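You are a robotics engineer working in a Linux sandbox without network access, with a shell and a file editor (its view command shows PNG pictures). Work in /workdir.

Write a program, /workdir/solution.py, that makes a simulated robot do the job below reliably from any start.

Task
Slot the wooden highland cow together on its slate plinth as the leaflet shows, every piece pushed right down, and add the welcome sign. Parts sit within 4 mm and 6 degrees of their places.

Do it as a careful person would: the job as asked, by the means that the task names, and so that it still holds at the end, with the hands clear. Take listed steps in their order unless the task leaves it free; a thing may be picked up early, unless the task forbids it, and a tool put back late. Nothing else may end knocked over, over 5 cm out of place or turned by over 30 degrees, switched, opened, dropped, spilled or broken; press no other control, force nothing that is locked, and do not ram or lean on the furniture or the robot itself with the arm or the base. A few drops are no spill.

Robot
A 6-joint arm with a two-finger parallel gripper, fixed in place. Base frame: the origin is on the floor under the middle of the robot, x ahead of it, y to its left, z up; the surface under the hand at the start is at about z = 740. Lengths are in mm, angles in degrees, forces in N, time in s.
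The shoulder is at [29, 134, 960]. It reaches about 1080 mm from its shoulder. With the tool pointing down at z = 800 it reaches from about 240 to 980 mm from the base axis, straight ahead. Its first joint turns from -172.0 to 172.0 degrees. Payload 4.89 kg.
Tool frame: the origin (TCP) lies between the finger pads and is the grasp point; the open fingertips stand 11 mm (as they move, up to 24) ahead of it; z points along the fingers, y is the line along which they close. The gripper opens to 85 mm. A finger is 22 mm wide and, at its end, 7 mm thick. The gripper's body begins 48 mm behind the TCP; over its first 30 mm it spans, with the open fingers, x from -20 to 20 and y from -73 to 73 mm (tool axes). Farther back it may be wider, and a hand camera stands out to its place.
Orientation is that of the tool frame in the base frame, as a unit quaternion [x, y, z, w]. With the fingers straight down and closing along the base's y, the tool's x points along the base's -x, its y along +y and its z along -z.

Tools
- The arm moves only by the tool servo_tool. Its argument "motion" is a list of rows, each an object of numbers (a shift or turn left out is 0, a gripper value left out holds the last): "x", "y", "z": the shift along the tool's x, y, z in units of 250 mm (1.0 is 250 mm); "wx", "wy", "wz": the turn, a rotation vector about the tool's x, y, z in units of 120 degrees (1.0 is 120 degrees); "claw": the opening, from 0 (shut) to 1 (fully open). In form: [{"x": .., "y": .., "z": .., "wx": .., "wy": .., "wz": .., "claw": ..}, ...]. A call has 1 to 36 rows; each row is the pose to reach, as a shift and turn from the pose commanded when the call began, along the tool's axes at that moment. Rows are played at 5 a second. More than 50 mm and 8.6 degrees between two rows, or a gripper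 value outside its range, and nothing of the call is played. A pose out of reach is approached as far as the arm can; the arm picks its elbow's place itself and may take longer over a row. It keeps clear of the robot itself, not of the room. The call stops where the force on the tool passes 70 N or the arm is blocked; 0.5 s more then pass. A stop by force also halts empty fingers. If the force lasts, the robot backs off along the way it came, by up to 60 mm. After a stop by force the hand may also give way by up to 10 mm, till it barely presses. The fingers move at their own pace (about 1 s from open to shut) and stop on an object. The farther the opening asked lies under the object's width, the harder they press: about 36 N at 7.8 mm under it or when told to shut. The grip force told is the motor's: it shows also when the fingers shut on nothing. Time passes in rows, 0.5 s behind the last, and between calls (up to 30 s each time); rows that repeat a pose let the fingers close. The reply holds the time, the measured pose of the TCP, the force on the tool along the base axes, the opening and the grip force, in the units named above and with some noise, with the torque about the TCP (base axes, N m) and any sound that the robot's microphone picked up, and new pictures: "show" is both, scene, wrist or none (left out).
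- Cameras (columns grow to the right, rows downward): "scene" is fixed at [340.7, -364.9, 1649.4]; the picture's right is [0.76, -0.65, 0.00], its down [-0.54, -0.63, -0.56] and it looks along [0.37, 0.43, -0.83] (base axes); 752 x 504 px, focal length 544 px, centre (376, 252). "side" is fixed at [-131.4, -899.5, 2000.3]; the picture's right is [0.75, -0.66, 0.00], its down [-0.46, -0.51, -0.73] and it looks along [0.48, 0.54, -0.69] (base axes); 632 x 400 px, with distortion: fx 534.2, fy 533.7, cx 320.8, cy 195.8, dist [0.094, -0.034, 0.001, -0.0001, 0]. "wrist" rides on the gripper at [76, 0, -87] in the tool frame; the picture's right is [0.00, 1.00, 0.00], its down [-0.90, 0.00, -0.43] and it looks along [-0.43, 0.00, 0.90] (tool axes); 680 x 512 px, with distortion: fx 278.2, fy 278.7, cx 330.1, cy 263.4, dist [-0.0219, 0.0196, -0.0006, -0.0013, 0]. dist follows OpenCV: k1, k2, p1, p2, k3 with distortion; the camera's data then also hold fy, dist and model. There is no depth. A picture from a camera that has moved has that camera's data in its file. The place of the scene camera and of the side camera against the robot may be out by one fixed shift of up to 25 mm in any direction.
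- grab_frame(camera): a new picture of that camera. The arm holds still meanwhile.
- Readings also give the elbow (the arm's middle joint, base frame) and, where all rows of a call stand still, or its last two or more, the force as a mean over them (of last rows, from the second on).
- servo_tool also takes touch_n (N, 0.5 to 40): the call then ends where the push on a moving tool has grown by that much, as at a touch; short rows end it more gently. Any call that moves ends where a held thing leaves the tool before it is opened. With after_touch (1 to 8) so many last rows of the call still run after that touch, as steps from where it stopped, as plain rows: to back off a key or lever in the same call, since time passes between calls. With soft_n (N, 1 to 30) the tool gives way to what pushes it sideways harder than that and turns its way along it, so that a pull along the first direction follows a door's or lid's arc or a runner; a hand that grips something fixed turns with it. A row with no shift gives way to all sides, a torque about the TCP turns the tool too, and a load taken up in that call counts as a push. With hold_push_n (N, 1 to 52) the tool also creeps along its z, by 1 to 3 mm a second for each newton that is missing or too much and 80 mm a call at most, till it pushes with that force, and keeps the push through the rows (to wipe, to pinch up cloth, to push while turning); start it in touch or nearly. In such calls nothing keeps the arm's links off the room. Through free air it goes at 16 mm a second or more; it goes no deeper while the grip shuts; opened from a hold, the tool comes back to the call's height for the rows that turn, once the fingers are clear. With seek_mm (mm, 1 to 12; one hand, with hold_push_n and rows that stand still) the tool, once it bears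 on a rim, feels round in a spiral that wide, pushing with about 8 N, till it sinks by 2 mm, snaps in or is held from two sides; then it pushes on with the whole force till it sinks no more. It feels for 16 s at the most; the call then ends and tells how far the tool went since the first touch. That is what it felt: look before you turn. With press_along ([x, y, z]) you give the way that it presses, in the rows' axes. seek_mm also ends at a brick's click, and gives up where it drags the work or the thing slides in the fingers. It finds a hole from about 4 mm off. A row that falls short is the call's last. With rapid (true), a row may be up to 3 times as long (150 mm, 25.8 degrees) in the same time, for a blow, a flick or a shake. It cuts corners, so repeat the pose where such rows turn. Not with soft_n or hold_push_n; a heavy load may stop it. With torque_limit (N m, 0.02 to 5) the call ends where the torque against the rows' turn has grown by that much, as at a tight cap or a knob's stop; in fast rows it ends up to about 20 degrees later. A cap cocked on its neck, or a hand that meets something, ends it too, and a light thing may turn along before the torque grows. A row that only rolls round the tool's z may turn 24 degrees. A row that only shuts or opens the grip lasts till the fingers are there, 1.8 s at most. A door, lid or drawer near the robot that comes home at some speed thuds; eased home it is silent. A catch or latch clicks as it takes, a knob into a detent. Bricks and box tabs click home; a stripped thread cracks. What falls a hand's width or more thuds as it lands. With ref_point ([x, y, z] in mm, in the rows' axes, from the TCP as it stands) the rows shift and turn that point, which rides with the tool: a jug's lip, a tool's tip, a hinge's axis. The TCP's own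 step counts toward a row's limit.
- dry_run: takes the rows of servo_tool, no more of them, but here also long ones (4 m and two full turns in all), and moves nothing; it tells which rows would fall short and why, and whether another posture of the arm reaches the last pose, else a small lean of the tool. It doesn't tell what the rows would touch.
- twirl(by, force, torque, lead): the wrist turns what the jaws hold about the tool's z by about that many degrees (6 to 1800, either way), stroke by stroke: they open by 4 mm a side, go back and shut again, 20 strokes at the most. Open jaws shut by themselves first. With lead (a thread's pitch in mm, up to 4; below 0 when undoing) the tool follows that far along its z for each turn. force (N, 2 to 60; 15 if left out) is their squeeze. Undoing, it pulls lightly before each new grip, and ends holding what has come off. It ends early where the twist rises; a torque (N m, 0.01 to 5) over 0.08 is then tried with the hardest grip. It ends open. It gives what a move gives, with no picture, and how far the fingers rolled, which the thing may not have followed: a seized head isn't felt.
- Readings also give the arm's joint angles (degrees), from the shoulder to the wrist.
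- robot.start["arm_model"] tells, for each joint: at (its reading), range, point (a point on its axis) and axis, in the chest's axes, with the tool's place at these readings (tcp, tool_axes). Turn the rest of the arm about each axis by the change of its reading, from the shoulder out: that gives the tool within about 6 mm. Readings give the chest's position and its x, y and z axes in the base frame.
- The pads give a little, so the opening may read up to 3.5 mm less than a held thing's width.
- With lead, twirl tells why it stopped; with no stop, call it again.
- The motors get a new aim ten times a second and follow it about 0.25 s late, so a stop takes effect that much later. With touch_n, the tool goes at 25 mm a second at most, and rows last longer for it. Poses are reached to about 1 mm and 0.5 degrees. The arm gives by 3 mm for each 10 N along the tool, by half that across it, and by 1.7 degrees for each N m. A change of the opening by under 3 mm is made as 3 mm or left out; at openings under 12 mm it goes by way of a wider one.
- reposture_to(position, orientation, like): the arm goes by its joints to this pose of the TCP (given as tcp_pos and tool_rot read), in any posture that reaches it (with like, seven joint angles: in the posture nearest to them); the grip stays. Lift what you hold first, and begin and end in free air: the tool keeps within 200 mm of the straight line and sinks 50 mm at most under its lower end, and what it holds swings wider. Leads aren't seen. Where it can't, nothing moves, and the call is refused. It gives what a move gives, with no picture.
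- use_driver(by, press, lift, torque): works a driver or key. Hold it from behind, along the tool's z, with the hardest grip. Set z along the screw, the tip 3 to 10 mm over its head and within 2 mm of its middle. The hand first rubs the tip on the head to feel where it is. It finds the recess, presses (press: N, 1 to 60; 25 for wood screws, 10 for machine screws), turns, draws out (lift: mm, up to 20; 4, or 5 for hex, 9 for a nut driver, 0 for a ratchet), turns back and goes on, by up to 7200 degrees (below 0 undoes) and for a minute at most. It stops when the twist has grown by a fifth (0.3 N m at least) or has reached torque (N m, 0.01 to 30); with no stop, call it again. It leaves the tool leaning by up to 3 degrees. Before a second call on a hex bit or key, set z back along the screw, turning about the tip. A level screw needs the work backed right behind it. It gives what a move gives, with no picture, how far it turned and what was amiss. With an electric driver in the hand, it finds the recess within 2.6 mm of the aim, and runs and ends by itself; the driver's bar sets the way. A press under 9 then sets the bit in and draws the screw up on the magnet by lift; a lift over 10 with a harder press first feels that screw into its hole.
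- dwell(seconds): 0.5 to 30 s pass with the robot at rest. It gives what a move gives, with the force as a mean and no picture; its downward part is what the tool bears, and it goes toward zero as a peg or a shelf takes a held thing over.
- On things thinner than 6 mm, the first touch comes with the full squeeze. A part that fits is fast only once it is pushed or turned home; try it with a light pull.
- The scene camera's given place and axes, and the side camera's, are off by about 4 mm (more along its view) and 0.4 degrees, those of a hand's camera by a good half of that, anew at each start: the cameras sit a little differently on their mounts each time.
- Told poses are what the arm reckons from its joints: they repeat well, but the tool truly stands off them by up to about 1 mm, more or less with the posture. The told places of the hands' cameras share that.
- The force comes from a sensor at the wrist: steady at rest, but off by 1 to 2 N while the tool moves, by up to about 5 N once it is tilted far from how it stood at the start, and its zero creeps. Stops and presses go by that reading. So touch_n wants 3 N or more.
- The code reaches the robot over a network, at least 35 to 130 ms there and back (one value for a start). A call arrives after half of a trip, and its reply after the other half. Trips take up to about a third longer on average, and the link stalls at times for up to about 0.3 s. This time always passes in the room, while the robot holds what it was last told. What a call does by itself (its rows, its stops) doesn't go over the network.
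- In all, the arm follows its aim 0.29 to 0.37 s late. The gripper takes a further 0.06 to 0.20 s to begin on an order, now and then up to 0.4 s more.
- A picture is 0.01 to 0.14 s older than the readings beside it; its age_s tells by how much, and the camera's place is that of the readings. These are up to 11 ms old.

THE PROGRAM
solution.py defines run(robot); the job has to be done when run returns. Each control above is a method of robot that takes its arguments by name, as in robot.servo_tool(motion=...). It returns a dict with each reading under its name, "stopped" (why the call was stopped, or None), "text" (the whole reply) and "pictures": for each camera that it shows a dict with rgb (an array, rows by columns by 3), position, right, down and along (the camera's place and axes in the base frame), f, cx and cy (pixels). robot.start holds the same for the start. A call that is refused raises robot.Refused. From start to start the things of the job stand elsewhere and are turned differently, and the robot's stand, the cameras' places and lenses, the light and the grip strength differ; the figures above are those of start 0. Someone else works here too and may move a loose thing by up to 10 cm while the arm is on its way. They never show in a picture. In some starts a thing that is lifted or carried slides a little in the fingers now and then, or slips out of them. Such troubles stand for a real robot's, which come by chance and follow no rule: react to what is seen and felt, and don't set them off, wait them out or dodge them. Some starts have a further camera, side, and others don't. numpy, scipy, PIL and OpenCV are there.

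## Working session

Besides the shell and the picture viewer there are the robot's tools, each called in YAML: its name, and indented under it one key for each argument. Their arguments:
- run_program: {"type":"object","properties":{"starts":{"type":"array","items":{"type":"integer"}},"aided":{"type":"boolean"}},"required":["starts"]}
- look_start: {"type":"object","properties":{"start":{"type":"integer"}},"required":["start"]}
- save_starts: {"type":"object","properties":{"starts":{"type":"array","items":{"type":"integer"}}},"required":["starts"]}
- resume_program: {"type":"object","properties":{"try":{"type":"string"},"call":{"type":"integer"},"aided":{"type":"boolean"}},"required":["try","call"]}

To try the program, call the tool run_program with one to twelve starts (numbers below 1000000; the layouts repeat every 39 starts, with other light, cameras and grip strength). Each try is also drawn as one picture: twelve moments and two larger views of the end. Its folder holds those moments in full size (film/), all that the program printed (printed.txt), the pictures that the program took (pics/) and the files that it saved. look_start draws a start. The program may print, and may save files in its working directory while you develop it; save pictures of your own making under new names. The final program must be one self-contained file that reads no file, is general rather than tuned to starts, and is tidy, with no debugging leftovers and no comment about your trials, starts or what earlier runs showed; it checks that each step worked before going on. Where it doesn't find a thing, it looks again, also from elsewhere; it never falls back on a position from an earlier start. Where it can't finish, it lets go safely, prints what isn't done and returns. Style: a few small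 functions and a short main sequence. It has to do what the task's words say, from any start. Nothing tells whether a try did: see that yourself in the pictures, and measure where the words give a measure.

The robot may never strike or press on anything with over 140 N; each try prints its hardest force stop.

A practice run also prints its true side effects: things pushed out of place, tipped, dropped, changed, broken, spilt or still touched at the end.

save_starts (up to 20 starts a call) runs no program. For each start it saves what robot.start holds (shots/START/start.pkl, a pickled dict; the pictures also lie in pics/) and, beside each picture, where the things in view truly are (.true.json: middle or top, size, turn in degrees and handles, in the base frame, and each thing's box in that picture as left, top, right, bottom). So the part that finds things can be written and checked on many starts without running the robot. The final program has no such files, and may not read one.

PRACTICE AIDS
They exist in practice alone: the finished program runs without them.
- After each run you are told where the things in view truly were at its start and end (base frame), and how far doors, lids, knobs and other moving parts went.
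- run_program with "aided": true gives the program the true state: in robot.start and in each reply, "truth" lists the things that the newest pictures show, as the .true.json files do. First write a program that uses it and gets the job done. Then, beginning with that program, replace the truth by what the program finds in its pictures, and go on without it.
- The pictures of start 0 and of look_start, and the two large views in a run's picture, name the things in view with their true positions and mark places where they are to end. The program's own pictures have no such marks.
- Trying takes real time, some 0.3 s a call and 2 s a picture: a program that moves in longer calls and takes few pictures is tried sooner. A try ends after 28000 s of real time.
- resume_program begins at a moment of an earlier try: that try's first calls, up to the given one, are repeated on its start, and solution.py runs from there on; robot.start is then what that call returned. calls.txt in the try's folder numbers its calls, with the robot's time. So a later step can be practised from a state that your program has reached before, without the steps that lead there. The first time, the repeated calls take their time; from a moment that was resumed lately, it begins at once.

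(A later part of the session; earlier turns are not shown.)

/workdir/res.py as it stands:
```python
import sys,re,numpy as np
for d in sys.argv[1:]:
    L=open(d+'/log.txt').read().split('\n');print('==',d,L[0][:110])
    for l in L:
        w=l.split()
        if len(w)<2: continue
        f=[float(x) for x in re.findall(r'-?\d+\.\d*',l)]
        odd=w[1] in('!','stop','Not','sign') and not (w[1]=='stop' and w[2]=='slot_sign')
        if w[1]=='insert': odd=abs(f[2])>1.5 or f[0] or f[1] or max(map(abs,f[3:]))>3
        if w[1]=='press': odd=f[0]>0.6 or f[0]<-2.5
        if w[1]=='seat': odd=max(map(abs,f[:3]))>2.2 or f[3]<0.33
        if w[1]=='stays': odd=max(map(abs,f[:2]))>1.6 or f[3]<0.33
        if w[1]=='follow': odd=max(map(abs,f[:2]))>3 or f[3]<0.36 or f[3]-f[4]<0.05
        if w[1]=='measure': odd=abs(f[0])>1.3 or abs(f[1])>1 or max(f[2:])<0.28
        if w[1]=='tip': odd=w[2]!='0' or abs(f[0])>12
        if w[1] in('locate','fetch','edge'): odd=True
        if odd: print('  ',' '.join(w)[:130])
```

run_program:
  starts: [100,101,102,103,104,105,106,107,108,109,110,111]
  aided: true

```text
start 100: the program ran to its end; ended at 700 s after 346 calls; force stops 0; side effects: none; picture: runs/035_start100/film.png
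truly, at the start (base frame, mm): large rib middle [814.0, 274.0, 794.0], turned -19.0 degrees; pair of legs middle [803.0, 242.0, 790.0], turned -19.0 degrees; cow face middle [791.0, 210.0, 780.0], turned -19.0 degrees; small rib middle [780.0, 178.0, 783.0], turned -19.0 degrees; cow muzzle middle [769.0, 146.0, 767.0], turned -19.0 degrees; medium rib middle [758.0, 113.0, 789.0], turned -19.0 degrees; cow tail middle [699.0, -334.0, 778.0], turned 28.0 degrees; medium rib middle [715.0, -364.0, 789.0], turned 28.0 degrees; pair of horns middle [732.0, -394.0, 783.0], turned 28.0 degrees; pair of legs middle [748.0, -424.0, 790.0], turned 28.0 degrees; small rib middle [764.0, -454.0, 783.0], turned 28.0 degrees; cow fringe middle [780.0, -484.0, 769.0], turned 28.0 degrees; large rib middle [796.0, -514.0, 794.0], turned 28.0 degrees; cow backbone middle [940.0, 270.0, 783.0], turned -87.0 degrees; welcome sign middle [987.0, -347.0, 765.0], turned -73.0 degrees; slotted holder middle [748.0, -424.0, 749.0], turned -62.0 degrees
truly, at the end (base frame, mm): large rib middle [840.0, -98.0, 837.0], turned 0.0 degrees; pair of legs middle [840.0, -62.0, 790.0], turned 0.0 degrees; cow face middle [841.0, -6.0, 854.0], turned 0.0 degrees; small rib middle [841.0, -50.0, 835.0], turned 0.0 degrees; cow muzzle middle [841.0, 36.0, 831.0], turned -1.0 degrees; medium rib middle [841.0, -74.0, 836.0], turned 0.0 degrees; cow tail middle [840.0, -194.0, 838.0], turned 0.0 degrees; medium rib middle [840.0, -146.0, 836.0], turned 0.0 degrees; pair of horns middle [840.0, -27.0, 871.0], turned 0.0 degrees; pair of legs middle [840.0, -158.0, 790.0], turned 0.0 degrees; small rib middle [840.0, -170.0, 835.0], turned 0.0 degrees; cow fringe middle [841.0, 15.0, 869.0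], turned 0.0 degrees; large rib middle [840.0, -122.0, 837.0], turned 0.0 degrees; cow backbone middle [840.0, -80.0, 837.0], turned -90.0 degrees; welcome sign middle [784.0, -100.0, 765.0], turned -90.0 degrees; slate plinth middle [840.0, -100.0, 750.0], turned -90.0 degrees
Done

start 101: the program did not end by itself; ended at 53 s after 21 calls; force stops 0; side effects: none; picture: runs/035_start101/film.png
truly, at the start (base frame, mm): large rib middle [746.0, 351.0, 794.0], turned -2.0 degrees; pair of legs middle [744.0, 317.0, 790.0], turned -2.0 degrees; cow face middle [743.0, 283.0, 780.0], turned -2.0 degrees; small rib middle [742.0, 249.0, 783.0], turned -2.0 degrees; cow muzzle middle [741.0, 215.0, 767.0], turned -2.0 degrees; medium rib middle [740.0, 181.0, 789.0], turned -2.0 degrees; cow tail middle [697.0, -107.0, 778.0], turned -7.0 degrees; medium rib middle [693.0, -141.0, 789.0], turned -7.0 degrees; pair of horns middle [689.0, -175.0, 783.0], turned -7.0 degrees; pair of legs middle [685.0, -209.0, 790.0], turned -7.0 degrees; small rib middle [681.0, -242.0, 783.0], turned -7.0 degrees; cow fringe middle [677.0, -276.0, 769.0], turned -7.0 degrees; large rib middle [673.0, -310.0, 794.0], turned -7.0 degrees; cow backbone middle [890.0, 353.0, 783.0], turned -72.0 degrees; welcome sign middle [842.0, -313.0, 765.0], turned -91.0 degrees
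truly, at the end (base frame, mm): large rib middle [746.0, 351.0, 794.0], turned -2.0 degrees; pair of legs middle [744.0, 317.0, 790.0], turned -2.0 degrees; cow face middle [743.0, 283.0, 780.0], turned -2.0 degrees; small rib middle [742.0, 249.0, 783.0], turned -2.0 degrees; cow muzzle middle [741.0, 215.0, 767.0], turned -2.0 degrees; medium rib middle [740.0, 181.0, 789.0], turned -2.0 degrees; cow tail middle [697.0, -107.0, 778.0], turned -7.0 degrees; medium rib middle [693.0, -141.0, 789.0], turned -7.0 degrees; pair of horns middle [689.0, -175.0, 783.0], turned -7.0 degrees; pair of legs middle [685.0, -209.0, 790.0], turned -7.0 degrees; small rib middle [681.0, -242.0, 783.0], turned -7.0 degrees; cow fringe middle [677.0, -276.0, 769.0], turned -7.0 degrees; large rib middle [673.0, -310.0, 794.0], turned -7.0 degrees; cow backbone middle [890.0, 353.0, 783.0], turned -72.0 degrees; welcome sign middle [842.0, -313.0, 765.0], turned -91.0 degrees; slotted holder middle [743.0, 266.0, 749.0], turned -92.0 degrees

start 102: the program ran to its end; ended at 949 s after 413 calls; force stops 0; side effects: none; picture: runs/035_start102/film.png
truly, at the start (base frame, mm): large rib middle [684.0, 315.0, 794.0], turned 26.0 degrees; pair of legs middle [699.0, 284.0, 790.0], turned 26.0 degrees; cow face middle [714.0, 254.0, 780.0], turned 26.0 degrees; small rib middle [729.0, 223.0, 783.0], turned 26.0 degrees; cow muzzle middle [744.0, 193.0, 767.0], turned 26.0 degrees; medium rib middle [759.0, 162.0, 789.0], turned 26.0 degrees; cow tail middle [805.0, -217.0, 778.0], turned 2.0 degrees; medium rib middle [807.0, -251.0, 789.0], turned 2.0 degrees; pair of horns middle [808.0, -285.0, 783.0], turned 2.0 degrees; pair of legs middle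 [810.0, -319.0, 790.0], turned 2.0 degrees; small rib middle [811.0, -353.0, 783.0], turned 2.0 degrees; cow fringe middle [813.0, -387.0, 769.0], turned 2.0 degrees; large rib middle [814.0, -421.0, 794.0], turned 2.0 degrees; cow backbone middle [925.0, 304.0, 783.0], turned -101.0 degrees; welcome sign middle [959.0, -316.0, 765.0], turned -109.0 degrees; slotted holder middle [721.0, 239.0, 749.0], turned -64.0 degrees
truly, at the end (base frame, mm): large rib middle [839.0, -72.0, 837.0], turned 0.0 degrees; pair of legs middle [840.0, -108.0, 790.0], turned 0.0 degrees; cow face middle [839.0, 44.0, 854.0], turned 0.0 degrees; small rib middle [840.0, 0.0, 835.0], turned 0.0 degrees; cow muzzle middle [839.0, 86.0, 831.0], turned 0.0 degrees; medium rib middle [840.0, -24.0, 836.0], turned 3.0 degrees; cow tail middle [840.0, -144.0, 838.0], turned 0.0 degrees; medium rib middle [840.0, -96.0, 836.0], turned 0.0 degrees; pair of horns middle [839.0, 23.0, 871.0], turned 0.0 degrees; pair of legs middle [840.0, -12.0, 790.0], turned 0.0 degrees; small rib middle [840.0, -120.0, 835.0], turned 0.0 degrees; cow fringe middle [840.0, 65.0, 869.0], turned 0.0 degrees; large rib middle [840.0, -48.0, 837.0], turned 0.0 degrees; cow backbone middle [840.0, -29.0, 837.0], turned -90.0 degrees; welcome sign middle [784.0, -50.0, 765.0], turned -90.0 degrees; slate plinth middle [840.0, -50.0, 750.0], turned -90.0 degrees
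! Trouble: the legs is not in the hand
Done

start 103: the program ran to its end; ended at 775 s after 344 calls; force stops 0; side effects: none; picture: runs/035_start103/film.png
truly, at the start (base frame, mm): large rib middle [827.0, 436.0, 794.0], turned -7.0 degrees; pair of legs middle [823.0, 402.0, 790.0], turned -7.0 degrees; cow face middle [819.0, 368.0, 780.0], turned -7.0 degrees; small rib middle [815.0, 334.0, 783.0], turned -7.0 degrees; cow muzzle middle [811.0, 301.0, 767.0], turned -7.0 degrees; medium rib middle [807.0, 267.0, 789.0], turned -7.0 degrees; cow tail middle [862.0, -193.0, 778.0], turned -17.0 degrees; medium rib middle [853.0, -225.0, 789.0], turned -17.0 degrees; pair of horns middle [843.0, -258.0, 783.0], turned -17.0 degrees; pair of legs middle [833.0, -290.0, 790.0], turned -17.0 degrees; small rib middle [823.0, -323.0, 783.0], turned -17.0 degrees; cow fringe middle [813.0, -355.0, 769.0], turned -17.0 degrees; large rib middle [803.0, -388.0, 794.0], turned -17.0 degrees; cow backbone middle [963.0, 421.0, 783.0], turned -107.0 degrees; welcome sign middle [1014.0, -222.0, 765.0], turned -110.0 degrees
truly, at the end (base frame, mm): large rib middle [890.0, 52.0, 837.0], turned 0.0 degrees; pair of legs middle [890.0, 88.0, 790.0], turned 0.0 degrees; cow face middle [890.0, 144.0, 854.0], turned 0.0 degrees; small rib middle [890.0, 100.0, 835.0], turned -1.0 degrees; cow muzzle middle [890.0, 186.0, 831.0], turned 0.0 degrees; medium rib middle [890.0, 76.0, 836.0], turned 0.0 degrees; cow tail middle [862.0, -193.0, 778.0], turned -17.0 degrees; medium rib middle [890.0, 4.0, 836.0], turned 0.0 degrees; pair of horns middle [890.0, 123.0, 871.0], turned 0.0 degrees; pair of legs middle [890.0, -8.0, 790.0],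 turned 0.0 degrees; small rib middle [891.0, -20.0, 835.0], turned 0.0 degrees; cow fringe middle [890.0, 165.0, 869.0], turned 0.0 degrees; large rib middle [890.0, 28.0, 837.0], turned 0.0 degrees; cow backbone middle [890.0, 71.0, 837.0], turned -90.0 degrees; welcome sign middle [787.0, 48.0, 743.0], turned -90.0 degrees; slotted holder middle [817.0, 351.0, 749.0], turned -97.0 degrees
! Trouble: the sign is not in its slot
Not done, as there is no way to take the sign: sign, tail

start 104: the program did not end by itself; ended at 46 s after 21 calls; force stops 0; side effects: none; picture: runs/035_start104/film.png
truly, at the start (base frame, mm): large rib middle [707.0, 307.0, 794.0], turned 0.0 degrees; pair of legs middle [707.0, 273.0, 790.0], turned 0.0 degrees; cow face middle [707.0, 239.0, 780.0], turned 0.0 degrees; small rib middle [707.0, 205.0, 783.0], turned 0.0 degrees; cow muzzle middle [707.0, 171.0, 767.0], turned 0.0 degrees; medium rib middle [707.0, 137.0, 789.0], turned 0.0 degrees; cow tail middle [719.0, -265.0, 778.0], turned -8.0 degrees; medium rib middle [714.0, -299.0, 789.0], turned -8.0 degrees; pair of horns middle [710.0, -333.0, 783.0], turned -8.0 degrees; pair of legs middle [705.0, -366.0, 790.0], turned -8.0 degrees; small rib middle [700.0, -400.0, 783.0], turned -8.0 degrees; cow fringe middle [695.0, -434.0, 769.0], turned -8.0 degrees; large rib middle [690.0, -467.0, 794.0], turned -8.0 degrees; cow backbone middle [897.0, 259.0, 783.0], turned -94.0 degrees; welcome sign middle [853.0, -275.0, 765.0], turned -109.0 degrees; slotted holder middle [707.0, 222.0, 749.0], turned -90.0 degrees
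truly, at the end (base frame, mm): large rib middle [707.0, 307.0, 794.0], turned 0.0 degrees; pair of legs middle [707.0, 273.0, 790.0], turned 0.0 degrees; cow face middle [707.0, 239.0, 780.0], turned 0.0 degrees; small rib middle [707.0, 205.0, 783.0], turned 0.0 degrees; cow muzzle middle [707.0, 171.0, 767.0], turned 0.0 degrees; medium rib middle [707.0, 137.0, 789.0], turned 0.0 degrees; cow tail middle [719.0, -265.0, 778.0], turned -8.0 degrees; medium rib middle [714.0, -299.0, 789.0], turned -8.0 degrees; pair of horns middle [710.0, -333.0, 783.0], turned -8.0 degrees; pair of legs middle [705.0, -366.0, 790.0], turned -8.0 degrees; small rib middle [700.0, -400.0, 783.0], turned -8.0 degrees; cow fringe middle [695.0, -434.0, 769.0], turned -8.0 degrees; large rib middle [690.0, -467.0, 794.0], turned -8.0 degrees; cow backbone middle [897.0, 259.0, 783.0], turned -94.0 degrees; welcome sign middle [853.0, -275.0, 765.0], turned -109.0 degrees; slotted holder middle [707.0, 222.0, 749.0], turned -90.0 degrees

start 105: the program ran to its end; ended at 809 s after 309 calls; force stops 0; side effects: cow muzzle on the floor; picture: runs/035_start105/film.png
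truly, at the start (base frame, mm): large rib middle [636.0, 340.0, 794.0], turned 26.0 degrees; pair of legs middle [651.0, 309.0, 790.0], turned 26.0 degrees; cow face middle [666.0, 279.0, 780.0], turned 26.0 degrees; small rib middle [681.0, 248.0, 783.0], turned 26.0 degrees; cow muzzle middle [695.0, 218.0, 767.0], turned 26.0 degrees; medium rib middle [710.0, 187.0, 789.0], turned 26.0 degrees; cow tail middle [637.0, -255.0, 778.0], turned 9.0 degrees; medium rib middle [643.0, -288.0, 789.0], turned 9.0 degrees; pair of horns middle [648.0, -322.0, 783.0], turned 9.0 degrees; pair of legs middle [653.0, -355.0, 790.0], turned 9.0 degrees; small rib middle [659.0, -389.0, 783.0], turned 9.0 degrees; cow fringe middle [664.0, -422.0, 769.0], turned 9.0 degrees; large rib middle [669.0, -456.0, 794.0], turned 9.0 degrees; cow backbone middle [879.0, 302.0, 783.0], turned -103.0 degrees; welcome sign middle [818.0, -368.0, 765.0], turned -83.0 degrees; slotted holder middle [673.0, 263.0, 749.0], turned -64.0 degrees
truly, at the end (base frame, mm): large rib middle [790.0, -48.0, 837.0], turned 0.0 degrees; pair of legs middle [790.0, -12.0, 790.0], turned 0.0 degrees; cow face middle [790.0, 44.0, 854.0], turned 0.0 degrees; small rib middle [790.0, 0.0, 835.0], turned 0.0 degrees; cow muzzle middle [402.0, 216.0, 3.0], turned -59.0 degrees; medium rib middle [790.0, -24.0, 836.0], turned 0.0 degrees; cow tail middle [637.0, -255.0, 778.0], turned 9.0 degrees; medium rib middle [790.0, -96.0, 836.0], turned 0.0 degrees; pair of horns middle [790.0, 23.0, 871.0], turned 0.0 degrees; pair of legs middle [790.0, -108.0, 790.0], turned 0.0 degrees; small rib middle [791.0, -120.0, 835.0], turned 0.0 degrees; cow fringe middle [664.0, -423.0, 769.0], turned 9.0 degrees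; large rib middle [790.0, -72.0, 837.0], turned 0.0 degrees; cow backbone middle [790.0, -30.0, 837.0], turned -90.0 degrees; welcome sign middle [818.0, -368.0, 765.0], turned -83.0 degrees; grooved holder middle [872.0, 268.0, 749.0], turned -103.0 degrees
! Trouble: the muzzle is not in the hand
Not done, as there is no way to take the muzzle: muzzle, fringe, sign, tail

start 106: the program ran to its end; ended at 1010 s after 441 calls; force stops 0; side effects: none; picture: runs/035_start106/film.png
truly, at the start (base frame, mm): large rib middle [723.0, 466.0, 794.0], turned 2.0 degrees; pair of legs middle [724.0, 432.0, 790.0], turned 2.0 degrees; cow face middle [726.0, 398.0, 780.0], turned 2.0 degrees; small rib middle [727.0, 364.0, 783.0], turned 2.0 degrees; cow muzzle middle [728.0, 330.0, 767.0], turned 2.0 degrees; medium rib middle [729.0, 296.0, 789.0], turned 2.0 degrees; cow tail middle [720.0, -120.0, 778.0], turned 9.0 degrees; medium rib middle [725.0, -154.0, 789.0], turned 9.0 degrees; pair of horns middle [730.0, -187.0, 783.0], turned 9.0 degrees; pair of legs middle [735.0, -221.0, 790.0], turned 9.0 degrees; small rib middle [741.0, -255.0, 783.0], turned 9.0 degrees; cow fringe middle [746.0, -288.0, 769.0], turned 9.0 degrees; large rib middle [751.0, -322.0, 794.0], turned 9.0 degrees; cow backbone middle [892.0, 417.0, 783.0], turned -107.0 degrees; welcome sign middle [882.0, -179.0, 765.0], turned -87.0 degrees; slotted holder middle [735.0, -221.0, 749.0], turned -81.0 degrees
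truly, at the end (base frame, mm): large rib middle [840.0, 102.0, 837.0], turned 0.0 degrees; pair of legs middle [840.0, 138.0, 790.0], turned -180.0 degrees; cow face middle [840.0, 194.0, 854.0], turned 0.0 degrees; small rib middle [840.0, 150.0, 835.0], turned 0.0 degrees; cow muzzle middle [840.0, 236.0, 831.0], turned 0.0 degrees; medium rib middle [840.0, 126.0, 836.0], turned 0.0 degrees; cow tail middle [840.0, 6.0, 838.0], turned -1.0 degrees; medium rib middle [840.0, 54.0, 836.0], turned 0.0 degrees; pair of horns middle [840.0, 173.0, 871.0], turned 0.0 degrees; pair of legs middle [840.0, 42.0, 790.0], turned 0.0 degrees; small rib middle [840.0, 30.0, 835.0], turned 0.0 degrees; cow fringe middle [840.0, 215.0, 869.0], turned 0.0 degrees; large rib middle [840.0, 78.0, 837.0], turned 0.0 degrees; cow backbone middle [840.0, 120.0, 837.0], turned -90.0 degrees; welcome sign middle [784.0, 100.0, 765.0], turned -90.0 degrees; slate plinth middle [840.0, 100.0, 750.0], turned -90.0 degrees
! Trouble: the legs is not in the hand
Done

start 107: the program did not end by itself; ended at 63 s after 27 calls; force stops 0; side effects: none; picture: runs/035_start107/film.png
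truly, at the start (base frame, mm): large rib middle [723.0, 252.0, 794.0], turned 14.0 degrees; pair of legs middle [731.0, 219.0, 790.0], turned 14.0 degrees; cow face middle [739.0, 186.0, 780.0], turned 14.0 degrees; small rib middle [747.0, 153.0, 783.0], turned 14.0 degrees; cow muzzle middle [755.0, 120.0, 767.0], turned 14.0 degrees; medium rib middle [763.0, 87.0, 789.0], turned 14.0 degrees; cow tail middle [803.0, -280.0, 778.0], turned -4.0 degrees; medium rib middle [801.0, -314.0, 789.0], turned -4.0 degrees; pair of horns middle [798.0, -348.0, 783.0], turned -4.0 degrees; pair of legs middle [796.0, -382.0, 790.0], turned -4.0 degrees; small rib middle [793.0, -415.0, 783.0], turned -4.0 degrees; cow fringe middle [791.0, -449.0, 769.0], turned -4.0 degrees; large rib middle [788.0, -483.0, 794.0], turned -4.0 degrees; cow backbone middle [951.0, 181.0, 783.0], turned -82.0 degrees; welcome sign middle [987.0, -296.0, 765.0], turned -84.0 degrees
truly, at the end (base frame, mm): large rib middle [723.0, 252.0, 794.0], turned 14.0 degrees; pair of legs middle [731.0, 219.0, 790.0], turned 14.0 degrees; cow face middle [739.0, 186.0, 780.0], turned 14.0 degrees; small rib middle [747.0, 153.0, 783.0], turned 14.0 degrees; cow muzzle middle [755.0, 120.0, 767.0], turned 14.0 degrees; medium rib middle [763.0, 87.0, 789.0], turned 14.0 degrees; cow tail middle [803.0, -280.0, 778.0], turned -4.0 degrees; medium rib middle [801.0, -314.0, 789.0], turned -4.0 degrees; pair of horns middle [798.0, -348.0, 783.0], turned -4.0 degrees; pair of legs middle [796.0, -382.0, 790.0], turned -4.0 degrees; small rib middle [793.0, -415.0, 783.0], turned -4.0 degrees; cow fringe middle [791.0, -449.0, 769.0], turned -4.0 degrees; large rib middle [788.0, -483.0, 794.0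], turned -4.0 degrees; cow backbone middle [951.0, 181.0, 783.0], turned -82.0 degrees; welcome sign middle [987.0, -296.0, 765.0], turned -84.0 degrees; slate plinth middle [840.0, -100.0, 750.0], turned -90.0 degrees

start 108: the program ran to its end; ended at 736 s after 352 calls; force stops 0; side effects: none; picture: runs/035_start108/film.png
truly, at the start (base frame, mm): large rib middle [724.0, 313.0, 794.0], turned 10.0 degrees; pair of legs middle [730.0, 279.0, 790.0], turned 10.0 degrees; cow face middle [737.0, 246.0, 780.0], turned 10.0 degrees; small rib middle [743.0, 212.0, 783.0], turned 10.0 degrees; cow muzzle middle [749.0, 179.0, 767.0], turned 10.0 degrees; medium rib middle [755.0, 145.0, 789.0], turned 10.0 degrees; cow tail middle [789.0, -258.0, 778.0], turned 1.0 degrees; medium rib middle [790.0, -292.0, 789.0], turned 1.0 degrees; pair of horns middle [790.0, -326.0, 783.0], turned 1.0 degrees; pair of legs middle [791.0, -360.0, 790.0], turned 1.0 degrees; small rib middle [792.0, -394.0, 783.0], turned 1.0 degrees; cow fringe middle [793.0, -428.0, 769.0], turned 1.0 degrees; large rib middle [794.0, -462.0, 794.0], turned 1.0 degrees; cow backbone middle [888.0, 303.0, 783.0], turned -77.0 degrees; welcome sign middle [937.0, -269.0, 765.0], turned -90.0 degrees; slotted holder middle [740.0, 229.0, 749.0], turned -80.0 degrees
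truly, at the end (base frame, mm): large rib middle [840.0, -48.0, 837.0], turned 0.0 degrees; pair of legs middle [840.0, -12.0, 790.0], turned 0.0 degrees; cow face middle [840.0, 44.0, 854.0], turned 0.0 degrees; small rib middle [841.0, -1.0, 835.0], turned 0.0 degrees; cow muzzle middle [841.0, 85.0, 831.0], turned 0.0 degrees; medium rib middle [840.0, -24.0, 836.0], turned 1.0 degrees; cow tail middle [839.0, -145.0, 838.0], turned 0.0 degrees; medium rib middle [840.0, -96.0, 836.0], turned -1.0 degrees; pair of horns middle [840.0, 23.0, 871.0], turned -1.0 degrees; pair of legs middle [840.0, -108.0, 790.0], turned 0.0 degrees; small rib middle [840.0, -121.0, 835.0], turned 0.0 degrees; cow fringe middle [841.0, 65.0, 869.0], turned -1.0 degrees; large rib middle [840.0, -72.0, 837.0], turned 0.0 degrees; cow backbone middle [840.0, -30.0, 837.0], turned -90.0 degrees; welcome sign middle [784.0, -50.0, 765.0], turned -90.0 degrees; slate plinth middle [840.0, -50.0, 750.0], turned -90.0 degrees
Done

start 109: the program ran to its end; ended at 717 s after 347 calls; force stops 0; side effects: none; picture: runs/035_start109/film.png
truly, at the start (base frame, mm): large rib middle [804.0, 403.0, 794.0], turned 19.0 degrees; pair of legs middle [815.0, 371.0, 790.0], turned 19.0 degrees; cow face middle [826.0, 339.0, 780.0], turned 19.0 degrees; small rib middle [837.0, 307.0, 783.0], turned 19.0 degrees; cow muzzle middle [848.0, 275.0, 767.0], turned 19.0 degrees; medium rib middle [859.0, 243.0, 789.0], turned 19.0 degrees; cow tail middle [844.0, -246.0, 778.0], turned 2.0 degrees; medium rib middle [845.0, -280.0, 789.0], turned 2.0 degrees; pair of horns middle [847.0, -314.0, 783.0], turned 2.0 degrees; pair of legs middle [848.0, -348.0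, 790.0], turned 2.0 degrees; small rib middle [849.0, -382.0, 783.0], turned 2.0 degrees; cow fringe middle [851.0, -416.0, 769.0], turned 2.0 degrees; large rib middle [852.0, -450.0, 794.0], turned 2.0 degrees; cow backbone middle [974.0, 340.0, 783.0], turned -91.0 degrees; welcome sign middle [972.0, -305.0, 765.0], turned -94.0 degrees; slotted holder middle [832.0, 323.0, 749.0], turned -71.0 degrees
truly, at the end (base frame, mm): large rib middle [890.0, 2.0, 837.0], turned 0.0 degrees; pair of legs middle [890.0, 38.0, 790.0], turned 0.0 degrees; cow face middle [891.0, 94.0, 854.0], turned 0.0 degrees; small rib middle [890.0, 50.0, 835.0], turned -1.0 degrees; cow muzzle middle [891.0, 136.0, 831.0], turned -3.0 degrees; medium rib middle [891.0, 26.0, 836.0], turned 0.0 degrees; cow tail middle [890.0, -94.0, 838.0], turned 0.0 degrees; medium rib middle [890.0, -46.0, 836.0], turned 0.0 degrees; pair of horns middle [890.0, 73.0, 871.0], turned 0.0 degrees; pair of legs middle [890.0, -58.0, 790.0], turned 0.0 degrees; small rib middle [890.0, -70.0, 835.0], turned -1.0 degrees; cow fringe middle [891.0, 115.0, 869.0], turned 0.0 degrees; large rib middle [890.0, -22.0, 837.0], turned 0.0 degrees; cow backbone middle [890.0, 21.0, 837.0], turned -90.0 degrees; welcome sign middle [834.0, 0.0, 765.0], turned -90.0 degrees; slate plinth middle [890.0, 0.0, 750.0], turned -90.0 degrees
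Done

start 110: the program ran to its end; ended at 1791 s after 700 calls; force stops 0; side effects: cow tail on the floor; picture: runs/035_start110/film.png
truly, at the start (base frame, mm): large rib middle [838.0, 344.0, 794.0], turned -26.0 degrees; pair of legs middle [823.0, 314.0, 790.0], turned -26.0 degrees; cow face middle [808.0, 283.0, 780.0], turned -26.0 degrees; small rib middle [793.0, 252.0, 783.0], turned -26.0 degrees; cow muzzle middle [778.0, 222.0, 767.0], turned -26.0 degrees; medium rib middle [763.0, 191.0, 789.0], turned -26.0 degrees; cow tail middle [763.0, -274.0, 778.0], turned -1.0 degrees; medium rib middle [762.0, -308.0, 789.0], turned -1.0 degrees; pair of horns middle [762.0, -342.0, 783.0], turned -1.0 degrees; pair of legs middle [761.0, -376.0, 790.0], turned -1.0 degrees; small rib middle [760.0, -410.0, 783.0], turned -1.0 degrees; cow fringe middle [759.0, -444.0, 769.0], turned -1.0 degrees; large rib middle [758.0, -477.0, 794.0], turned -1.0 degrees; cow backbone middle [988.0, 312.0, 783.0], turned -98.0 degrees; welcome sign middle [996.0, -357.0, 765.0], turned -93.0 degrees
truly, at the end (base frame, mm): large rib middle [890.0, -48.0, 837.0], turned 0.0 degrees; pair of legs middle [890.0, -12.0, 790.0], turned 0.0 degrees; cow face middle [890.0, 44.0, 854.0], turned 0.0 degrees; small rib middle [890.0, 0.0, 835.0], turned 0.0 degrees; cow muzzle middle [890.0, 86.0, 831.0], turned 0.0 degrees; medium rib middle [890.0, -24.0, 836.0], turned 0.0 degrees; cow tail middle [-623.0, -241.0, 24.0], turned 178.0 degrees; medium rib middle [891.0, -96.0, 836.0], turned 0.0 degrees; pair of horns middle [890.0, 23.0, 871.0], turned 0.0 degrees; pair of legs middle [890.0, -108.0, 790.0], turned 0.0 degrees; small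 rib middle [891.0, -120.0, 835.0], turned 0.0 degrees; cow fringe middle [890.0, 65.0, 869.0], turned -180.0 degrees; large rib middle [890.0, -72.0, 837.0], turned 0.0 degrees; cow backbone middle [890.0, -29.0, 837.0], turned -90.0 degrees; welcome sign middle [834.0, -50.0, 765.0], turned -90.0 degrees; slotted holder middle [801.0, 268.0, 749.0], turned -116.0 degrees
! Trouble: the legs does not go into the slot
! Trouble: the fringe is not in the hand
! Trouble: the tail is not in the hand
! Trouble: the tail is not in the hand
! Trouble: the tail is not in the hand
! Trouble: the tail is not in the hand
! Trouble: the tail is not in the hand
! Trouble: the tail is not in the hand
! Trouble: the tail is not in the hand
! Trouble: the tail is not in the hand
Not done, as there is no way to take the tail: tail

start 111: the program did not end by itself; ended at 43 s after 21 calls; force stops 0; side effects: none; picture: runs/035_start111/film.png
truly, at the start (base frame, mm): large rib middle [807.0, 479.0, 794.0], turned -16.0 degrees; pair of legs middle [797.0, 447.0, 790.0], turned -16.0 degrees; cow face middle [788.0, 414.0, 780.0], turned -16.0 degrees; small rib middle [779.0, 381.0, 783.0], turned -16.0 degrees; cow muzzle middle [770.0, 348.0, 767.0], turned -16.0 degrees; medium rib middle [761.0, 315.0, 789.0], turned -16.0 degrees; cow tail middle [737.0, -169.0, 778.0], turned -13.0 degrees; medium rib middle [730.0, -202.0, 789.0], turned -13.0 degrees; pair of horns middle [722.0, -235.0, 783.0], turned -13.0 degrees; pair of legs middle [714.0, -268.0, 790.0], turned -13.0 degrees; small rib middle [706.0, -301.0, 783.0], turned -13.0 degrees; cow fringe middle [699.0, -335.0, 769.0], turned -13.0 degrees; large rib middle [691.0, -368.0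, 794.0], turned -13.0 degrees; cow backbone middle [911.0, 375.0, 783.0], turned -88.0 degrees; welcome sign middle [934.0, -196.0, 765.0], turned -93.0 degrees
truly, at the end (base frame, mm): large rib middle [807.0, 479.0, 794.0], turned -16.0 degrees; pair of legs middle [797.0, 447.0, 790.0], turned -16.0 degrees; cow face middle [788.0, 414.0, 780.0], turned -16.0 degrees; small rib middle [779.0, 381.0, 783.0], turned -16.0 degrees; cow muzzle middle [770.0, 348.0, 767.0], turned -16.0 degrees; medium rib middle [761.0, 315.0, 789.0], turned -16.0 degrees; cow tail middle [737.0, -169.0, 778.0], turned -13.0 degrees; medium rib middle [730.0, -202.0, 789.0], turned -13.0 degrees; pair of horns middle [722.0, -235.0, 783.0], turned -13.0 degrees; pair of legs middle [714.0, -268.0, 790.0], turned -13.0 degrees; small rib middle [706.0, -301.0, 783.0], turned -13.0 degrees; cow fringe middle [699.0, -335.0, 769.0], turned -13.0 degrees; large rib middle [691.0, -368.0, 794.0], turned -13.0 degrees; cow backbone middle [911.0, 375.0, 783.0], turned -88.0 degrees; welcome sign middle [934.0, -196.0, 765.0], turned -93.0 degrees; slotted holder middle [784.0, 397.0, 749.0], turned -106.0 degrees
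```

```bash
cd /workdir && python res.py runs/035_start10[0235689] runs/035_start110 | cut -c1-150 | grep -v " tip \| edge "
```

```text
== runs/035_start100 #26 plinth [841.09 -99.91] -0.16 mount [ 1.29  0.15 -4.07  0.01 -0.04 -0.04]
   #231 seat horns [0.06 0.03 2.32] 0.63
   #307 sign slid 3.74
   #311 sign wedge [-58.89 0.25 16.32] [0.8, 1.4, 0.0]
   #319 stop press_sign [769.2, -137.9, 801.6] 0.00 [-1.5, 2.4, -0.9] stopped in row 8: the force on the tool changed by as much as w
   #319 sign press 0.02 [-1.5, 2.4, -0.9]
== runs/035_start102 #26 plinth [838.99 -50.7 ] -0.07 mount [ 1.72  0.16  0.18  0.09  0.04 -0.01]
   #32 follow rack [ 0.1 0.36 -0.11] 0.45 0.41
   #43 stop lower [838.9, -12.6, 845.6] 5.90 [0.3, 0.1, -0.5] stopped in row 10: the force on the tool changed by as much as was ask
   #59 stop settle [838.5, -107.5, 887.0] 0.00 [0.3, 0.3, 0.1] stopped in row 5: the held thing left the tool; the commanded pose is
   #60 stop lower [839.4, -108.2, 864.8] 0.00 [0.6, 0.5, 0.2] stopped in row 11: the force on the tool changed by as much as was ask
   #61 ! Trouble: the legs is not in the hand
   #83 locate legs [ 834 -109 797] 0.47 None | [ 824 -109 806] 0.32 None | [ 837 -108 793] 0.29 plinth | [714 297 793] 0.16 rack | up
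   #83 fetch 72 axis [ 0.09 -0.03 -1. ] at [-0. 0. 64.58] 16 to rack [697.96 284.1 834.7 ] [ 0. 0. -1.]
   #97 stop lower [693.9, 293.3, 847.2] 5.90 [-0.3, 0.5, 0.0] stopped in row 11: the force on the tool changed by as much as was ask
   #116 stop lower [839.0, -108.7, 840.9] 5.90 [0.4, -0.6, 0.9] stopped in row 11: the force on the tool changed by as much as was as
   #117 insert legs [0. 0.] 6.70 [-1.2, -0.6, 8.4]
   #153 stop lower [839.1, -49.0, 898.7] 5.90 [0.5, -0.6, 1.2] stopped in row 30: the force on the tool changed by as much as was ask
   #154 insert large rib [0. 0.] 7.90 [-1.0, -0.5, 8.0]
   #238 stop lower [822.0, -0.8, 921.1] 5.90 [-0.1, 0.5, 1.7] stopped in row 16: the force on the tool changed by as much as was ask
   #239 insert small rib [0. 0.] 42.60 [-0.5, 0.6, 7.7]
   #242 stop lower [822.3, 0.5, 920.4] 5.90 [0.3, 0.2, 1.7] stopped in row 16: the force on the tool changed by as much as was ask
   #243 insert small rib [0. 1.5] 41.70 [-0.7, 0.4, 7.6]
   #246 insert small rib [ 0. -1.5] 0.00 [1.1, -0.3, 0.8]
   #298 seat horns [-0.62 0.45 2.27] 0.58
   #374 sign slid 2.04
   #378 sign wedge [-57.55 0.27 17.2 ] [5.1, -1.7, 0.5]
   #386 stop press_sign [767.1, -88.4, 801.5] 0.00 [5.3, -3.0, 0.3] stopped in row 8: the force on the tool changed by as much as was
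   #386 sign press -0.08 [5.3, -3.0, 0.3]
== runs/035_start103 #27 plinth [890.83  50.11] 0.08 mount [ 1.61  1.05 -2.01  0.05  0.22  0.08]
   #308 sign slid 1.74
   #312 sign wedge [-57.9 -0.18 18.75] [-0.1, 0.9, 4.0]
   #320 sign press -5.88 [-2.9, 0.0, -1.0]
   #322 ! Trouble: the sign is not in its slot
   #344 locate sign [788 48 743] 0.74 None | [788 48 743] 0.70 None | [834 50 764] 0.24 plinth | [1009 -219 764] 0.16 sign's holder |
   #344 fetch 0
   #344 Not done, as there is no way to take the sign: sign, tail
== runs/035_start105 #27 plinth [791.08 -50.03] 0.21 mount [-0.13  0.07  0.69  0.1   0.23  0.11]
   #231 seat horns [ 0.03 -0.31 2.36] 0.56
   #261 stop settle [773.5, 85.6, 967.2] 0.00 [0.2, 0.4, 0.2] stopped in row 5: the held thing left the tool; the commanded pose is
   #261 ! Trouble: the muzzle is not in the hand
   #283 locate muzzle [945 -44 761] 0.23 None | [952 -64 767] 0.22 None | [789 86 831] 0.16 plinth | [695 216 767] 0.08 rack | up 0.1
   #308 locate muzzle [789 52 784] 0.25 None | [791 51 779] 0.20 None | [700 218 767] 0.10 rack | up -0.41
   #308 fetch 0
   #308 Not done, as there is no way to take the muzzle: muzzle, fringe, sign, tail
== runs/035_start106 #26 plinth [841.04  99.24] -0.09 mount [ 2.92 -1.18 -6.54 -0.05  0.04 -0.03]
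   #40 stop rise [726.0, 431.5, 946.5] 0.00 [-0.5, 0.4, 0.1] stopped in row 2: the held thing left the tool; the commanded pose is
   #40 ! Trouble: the legs is not in the hand
   #62 locate legs [742 447 798] 0.51 None | [724 464 800] 0.25 None | [721 435 793] 0.14 rack | [844 134 793] 0.11 plinth | up -0.35
   #62 fetch 89 axis [-0.02 0.49 -0.87] at [ 0. -7.25 49.98] 78.00 to None [603.65 139.61 760.47] [ 0.64 -0. -0.77]
   #100 locate legs [615 139 744] 0.69 None | [728 463 789] 0.18 None | [726 427 793] 0.15 rack | [844 134 793] 0.11 plinth | up 1.00
   #100 fetch 150 axis [ 1. -0.01 0.02] at [ 0. -0. 64.58] 16 to rack [726.49 431.21 834.7 ] [-0. -0. -1.]
   #118 stop lower [726.1, 441.9, 846.0] 5.90 [0.0, 0.2, 1.3] stopped in row 11: the force on the tool changed by as much as was ask
   #168 insert backbone [0. 0.] 1.30 [-0.8, -0.4, 3.8]
   #180 measure large rib [-0.11 -5.47] 0.48
   #400 sign slid -0.56
   #404 sign wedge [-58.71 0.1 16.32] [2.5, 0.4, 1.1]
   #412 stop press_sign [769.0, 61.5, 801.8] 0.00 [1.6, 0.4, -0.3] stopped in row 8: the force on the tool changed by as much as was 
   #412 sign press 0.22 [1.6, 0.4, -0.3]
== runs/035_start108 #27 plinth [840.66 -51.1 ] -0.09 mount [-1.13  0.07  1.37 -0.02  0.15  0.09]
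   #44 stop lower [840.8, -13.1, 846.8] 5.90 [0.1, 0.6, 0.6] stopped in row 10: the force on the tool changed by as much as was ask
   #45 insert legs [0. 0.] 12.40 [-2.6, 0.8, 8.2]
   #48 stop lower [840.8, -12.0, 846.4] 5.90 [0.2, 0.1, 0.1] stopped in row 10: the force on the tool changed by as much as was ask
   #50 insert legs [0. 1.5] 0.20 [-0.9, -0.2, 2.6]
   #313 sign slid 1.04
   #317 sign wedge [-58.1 -0.01 18.53] [0.2, 0.0, 5.3]
   #325 stop press_sign [768.9, -88.9, 801.3] 0.00 [-1.2, -1.3, 1.9] stopped in row 8: the force on the tool changed by as much as wa
   #325 sign press -0.28 [-1.2, -1.3, 1.9]
== runs/035_start109 #27 plinth [890.49   0.35] -0.33 mount [ 0.13 -0.47  1.52 -0.16  0.03  0.02]
   #232 seat horns [-0.83 0.25 2.31] 0.58
   #308 sign slid 1.94
   #312 sign wedge [-57.4 -0.4 17.11] [2.4, -1.5, 1.4]
   #320 stop press_sign [818.7, -37.0, 802.3] 0.00 [-1.2, 1.2, 1.0] stopped in row 8: the force on the tool changed by as much as was
   #320 sign press 0.72 [-1.2, 1.2, 1.0]
== runs/035_start110 #26 plinth [889.33 -50.14] 0.11 mount [ 0.46 -0.43  4.07  0.15 -0.07 -0.02]
   #43 stop lower [888.9, -11.8, 846.8] 5.90 [0.1, -0.5, 0.1] stopped in row 10: the force on the tool changed by as much as was ask
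   #44 insert legs [0. 0.] 12.50 [-2.8, -0.4, 7.1]
   #47 stop lower [889.3, -10.5, 848.7] 5.90 [-0.4, 0.0, 1.1] stopped in row 9: the force on the tool changed by as much as was aske
   #48 insert legs [0. 1.5] 14.50 [-1.1, -0.2, 8.0]
   #51 stop lower [889.2, -13.4, 846.9] 5.90 [0.2, 0.1, 0.2] stopped in row 10: the force on the tool changed by as much as was ask
   #52 insert legs [ 0. -1.5] 12.70 [-3.8, 1.1, 7.9]
   #55 stop lower [893.0, -12.5, 848.3] 5.90 [-0.1, 0.0, 1.0] stopped in row 10: the force on the tool changed by as much as was ask
   #56 insert legs [3.5 0. ] 14.10 [-1.9, -0.2, 7.3]
   #59 stop lower [886.0, -11.8, 847.8] 5.90 [0.2, -0.8, 0.4] stopped in row 10: the force on the tool changed by as much as was ask
   #60 insert legs [-3.5 0. ] 13.50 [0.0, -0.4, 7.7]
   #63 stop lower [895.9, -12.1, 849.0] 5.90 [0.2, -0.1, 0.9] stopped in row 9: the force on the tool changed by as much as was aske
   #64 insert legs [7. 0.] 14.70 [-2.6, 0.2, 7.7]
   #67 stop lower [882.9, -12.0, 847.3] 5.90 [0.1, -0.4, 0.0] stopped in row 10: the force on the tool changed by as much as was ask
   #68 insert legs [-7. 0.] 13.00 [1.2, -0.5, 7.3]
   #68 ! Trouble: the legs does not go into the slot
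   #75 stop lower [826.7, 322.7, 847.3] 5.90 [0.4, -0.2, 0.8] stopped in row 11: the force on the tool changed by as much as was ask
   #85 measure legs [-1.42 -1.86] 0.40
   #278 press horns 0.70 [1.1, 0.1, 1.8]
   #333 stop settle [800.5, -277.1, 971.4] 0.00 [0.5, -0.4, 0.0] stopped in row 5: the held thing left the tool; the commanded pose i
   #333 ! Trouble: the fringe is not in the hand
   #355 locate fringe [ 775 -365 761] 0.43 None | [ 757 -441 768] 0.18 rack | [ 757 -441 768] 0.18 rack | [892 62 868] 0.11 plinth | 
   #355 fetch 150 axis [ 0.02 -0.02 -1. ] at [-0.05 0.08 23.5 ] 59.00 to None [662.04 -90.58 761.49] [-0. -0. -1.]
   #393 locate fringe [661 -88 743] 0.47 None | [ 758 -441 768] 0.18 rack | [ 758 -441 768] 0.18 rack | [892 62 868] 0.11 plinth | up
   #393 fetch 150 axis [ 1. -0. -0.03] at [-0.05 -0. 30.58] 16 to rack [762.86 191.93 800.7 ] [-0. 0. -1.]
   #411 stop lower [767.9, 201.0, 821.5] 5.90 [1.7, 0.0, 0.7] stopped in row 8: the force on the tool changed by as much as was aske
   #415 stop lower [762.5, 191.5, 809.3] 5.90 [1.3, 0.1, 0.2] stopped in row 9: the force on the tool changed by as much as was aske
   #416 insert fringe [0. 0.] 8.50 [-0.7, 0.1, 8.2]
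   #422 measure fringe [-1.84 0.36] 0.46
   #454 sign slid 2.44
   #458 sign wedge [-57.22 0.25 16.53] [5.7, -0.1, -0.5]
   #466 stop press_sign [817.8, -88.4, 802.1] 0.00 [1.2, 0.3, 0.1] stopped in row 8: the force on the tool changed by as much as was 
   #466 sign press 0.52 [1.2, 0.3, 0.1]
   #471 seat sign [-0.02 -0.87 2.4 ] 0.61
   #480 stop settle [781.5, -253.3, 987.7] 0.00 [1.4, 0.1, -0.5] stopped in row 1: the held thing left the tool; the commanded pose i
   #480 ! Trouble: the tail is not in the hand
   #502 locate tail [ 764 -276 768] 0.31 None | [ 769 -277 781] 0.30 None | [ 760 -270 777] 0.22 rack | [ 889 -143 837] 0.10 plinth |
   #502 fetch 86 axis [ 0.44 0.03 -0.9 ] at [-6.82 0. 50.52] 16 to None [631.41 -76.43 743. ] [ 0.5 -0.87 -0. ]
   #508 ! Trouble: the tail is not in the hand
   #530 locate tail [ 768 -276 782] 0.34 None | [ 754 -276 775] 0.28 None | [ 762 -275 777] 0.23 rack | [ 889 -143 837] 0.10 plinth |
   #530 fetch 115 axis [ 0.7 0.02 -0.71] at [-0.05 0. 39.58] 16 to rack [763.04 191.8 809.7 ] [ 0. -0. -1.]
   #536 ! Trouble: the tail is not in the hand
   #558 locate tail [ 764 -276 783] 0.33 None | [ 763 -276 774] 0.32 None | [ 759 -270 777] 0.24 rack | [ 887 -143 837] 0.10 plinth |
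   #558 fetch 150 axis [-0.05 0.04 -1. ] at [ 1.42 -0. 51.33] 16 to rack [742.77 201.75 797.33] [ 0.9 -0.44 -0. ]
   #564 ! Trouble: the tail is not in the hand
   #586 locate tail [ 768 -276 771] 0.31 None | [ 770 -276 768] 0.28 None | [ 762 -275 777] 0.20 rack | up 0.04
   #586 fetch 84 axis [ 0.17 0.03 -0.99] at [ 1.42 -0. 51.33] 16 to rack [742.62 201.74 797.33] [ 0.9 -0.44 -0. ]
   #592 ! Trouble: the tail is not in the hand
   #614 locate tail [ 950 -357 769] 0.28 None | [ 768 -277 778] 0.27 None | [ 763 -275 777] 0.22 rack | [ 889 -143 837] 0.11 plinth |
   #614 fetch 96 axis [ 0.28 -0.21 -0.94] at [-12.58 -0. 51.33] 16 to rack [730.02 207.96 797.33] [ 0.9 -0.44 -0. ]
   #620 ! Trouble: the tail is not in the hand
   #642 locate tail [ 950 -353 769] 0.28 None | [ 952 -353 765] 0.28 None | [ 761 -270 777] 0.16 rack | [ 889 -145 837] 0.10 plinth |
   #642 fetch 80 axis [ 0.34 0.18 -0.92] at [-12.58 -0. 51.33] 16 to rack [730.06 207.89 797.33] [ 0.9 -0.44 -0. ]
   #648 ! Trouble: the tail is not in the hand
   #670 locate tail [ 949 -361 769] 0.29 None | [ 952 -357 765] 0.25 None | [ 761 -270 777] 0.19 rack | [ 889 -145 837] 0.11 plinth |
   #670 fetch 80 axis [ 0.34 0.13 -0.93] at [-6.58 -0. 51.33] 16 to rack [735.61 205.13 797.33] [ 0.9 -0.44 -0. ]
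   #676 ! Trouble: the tail is not in the hand
   #698 locate tail [ 767 -276 771] 0.32 None | [ 949 -357 770] 0.28 None | [ 759 -270 777] 0.24 rack | up 0.03
   #698 fetch 0
   #698 Not done, as there is no way to take the tail: tail
```

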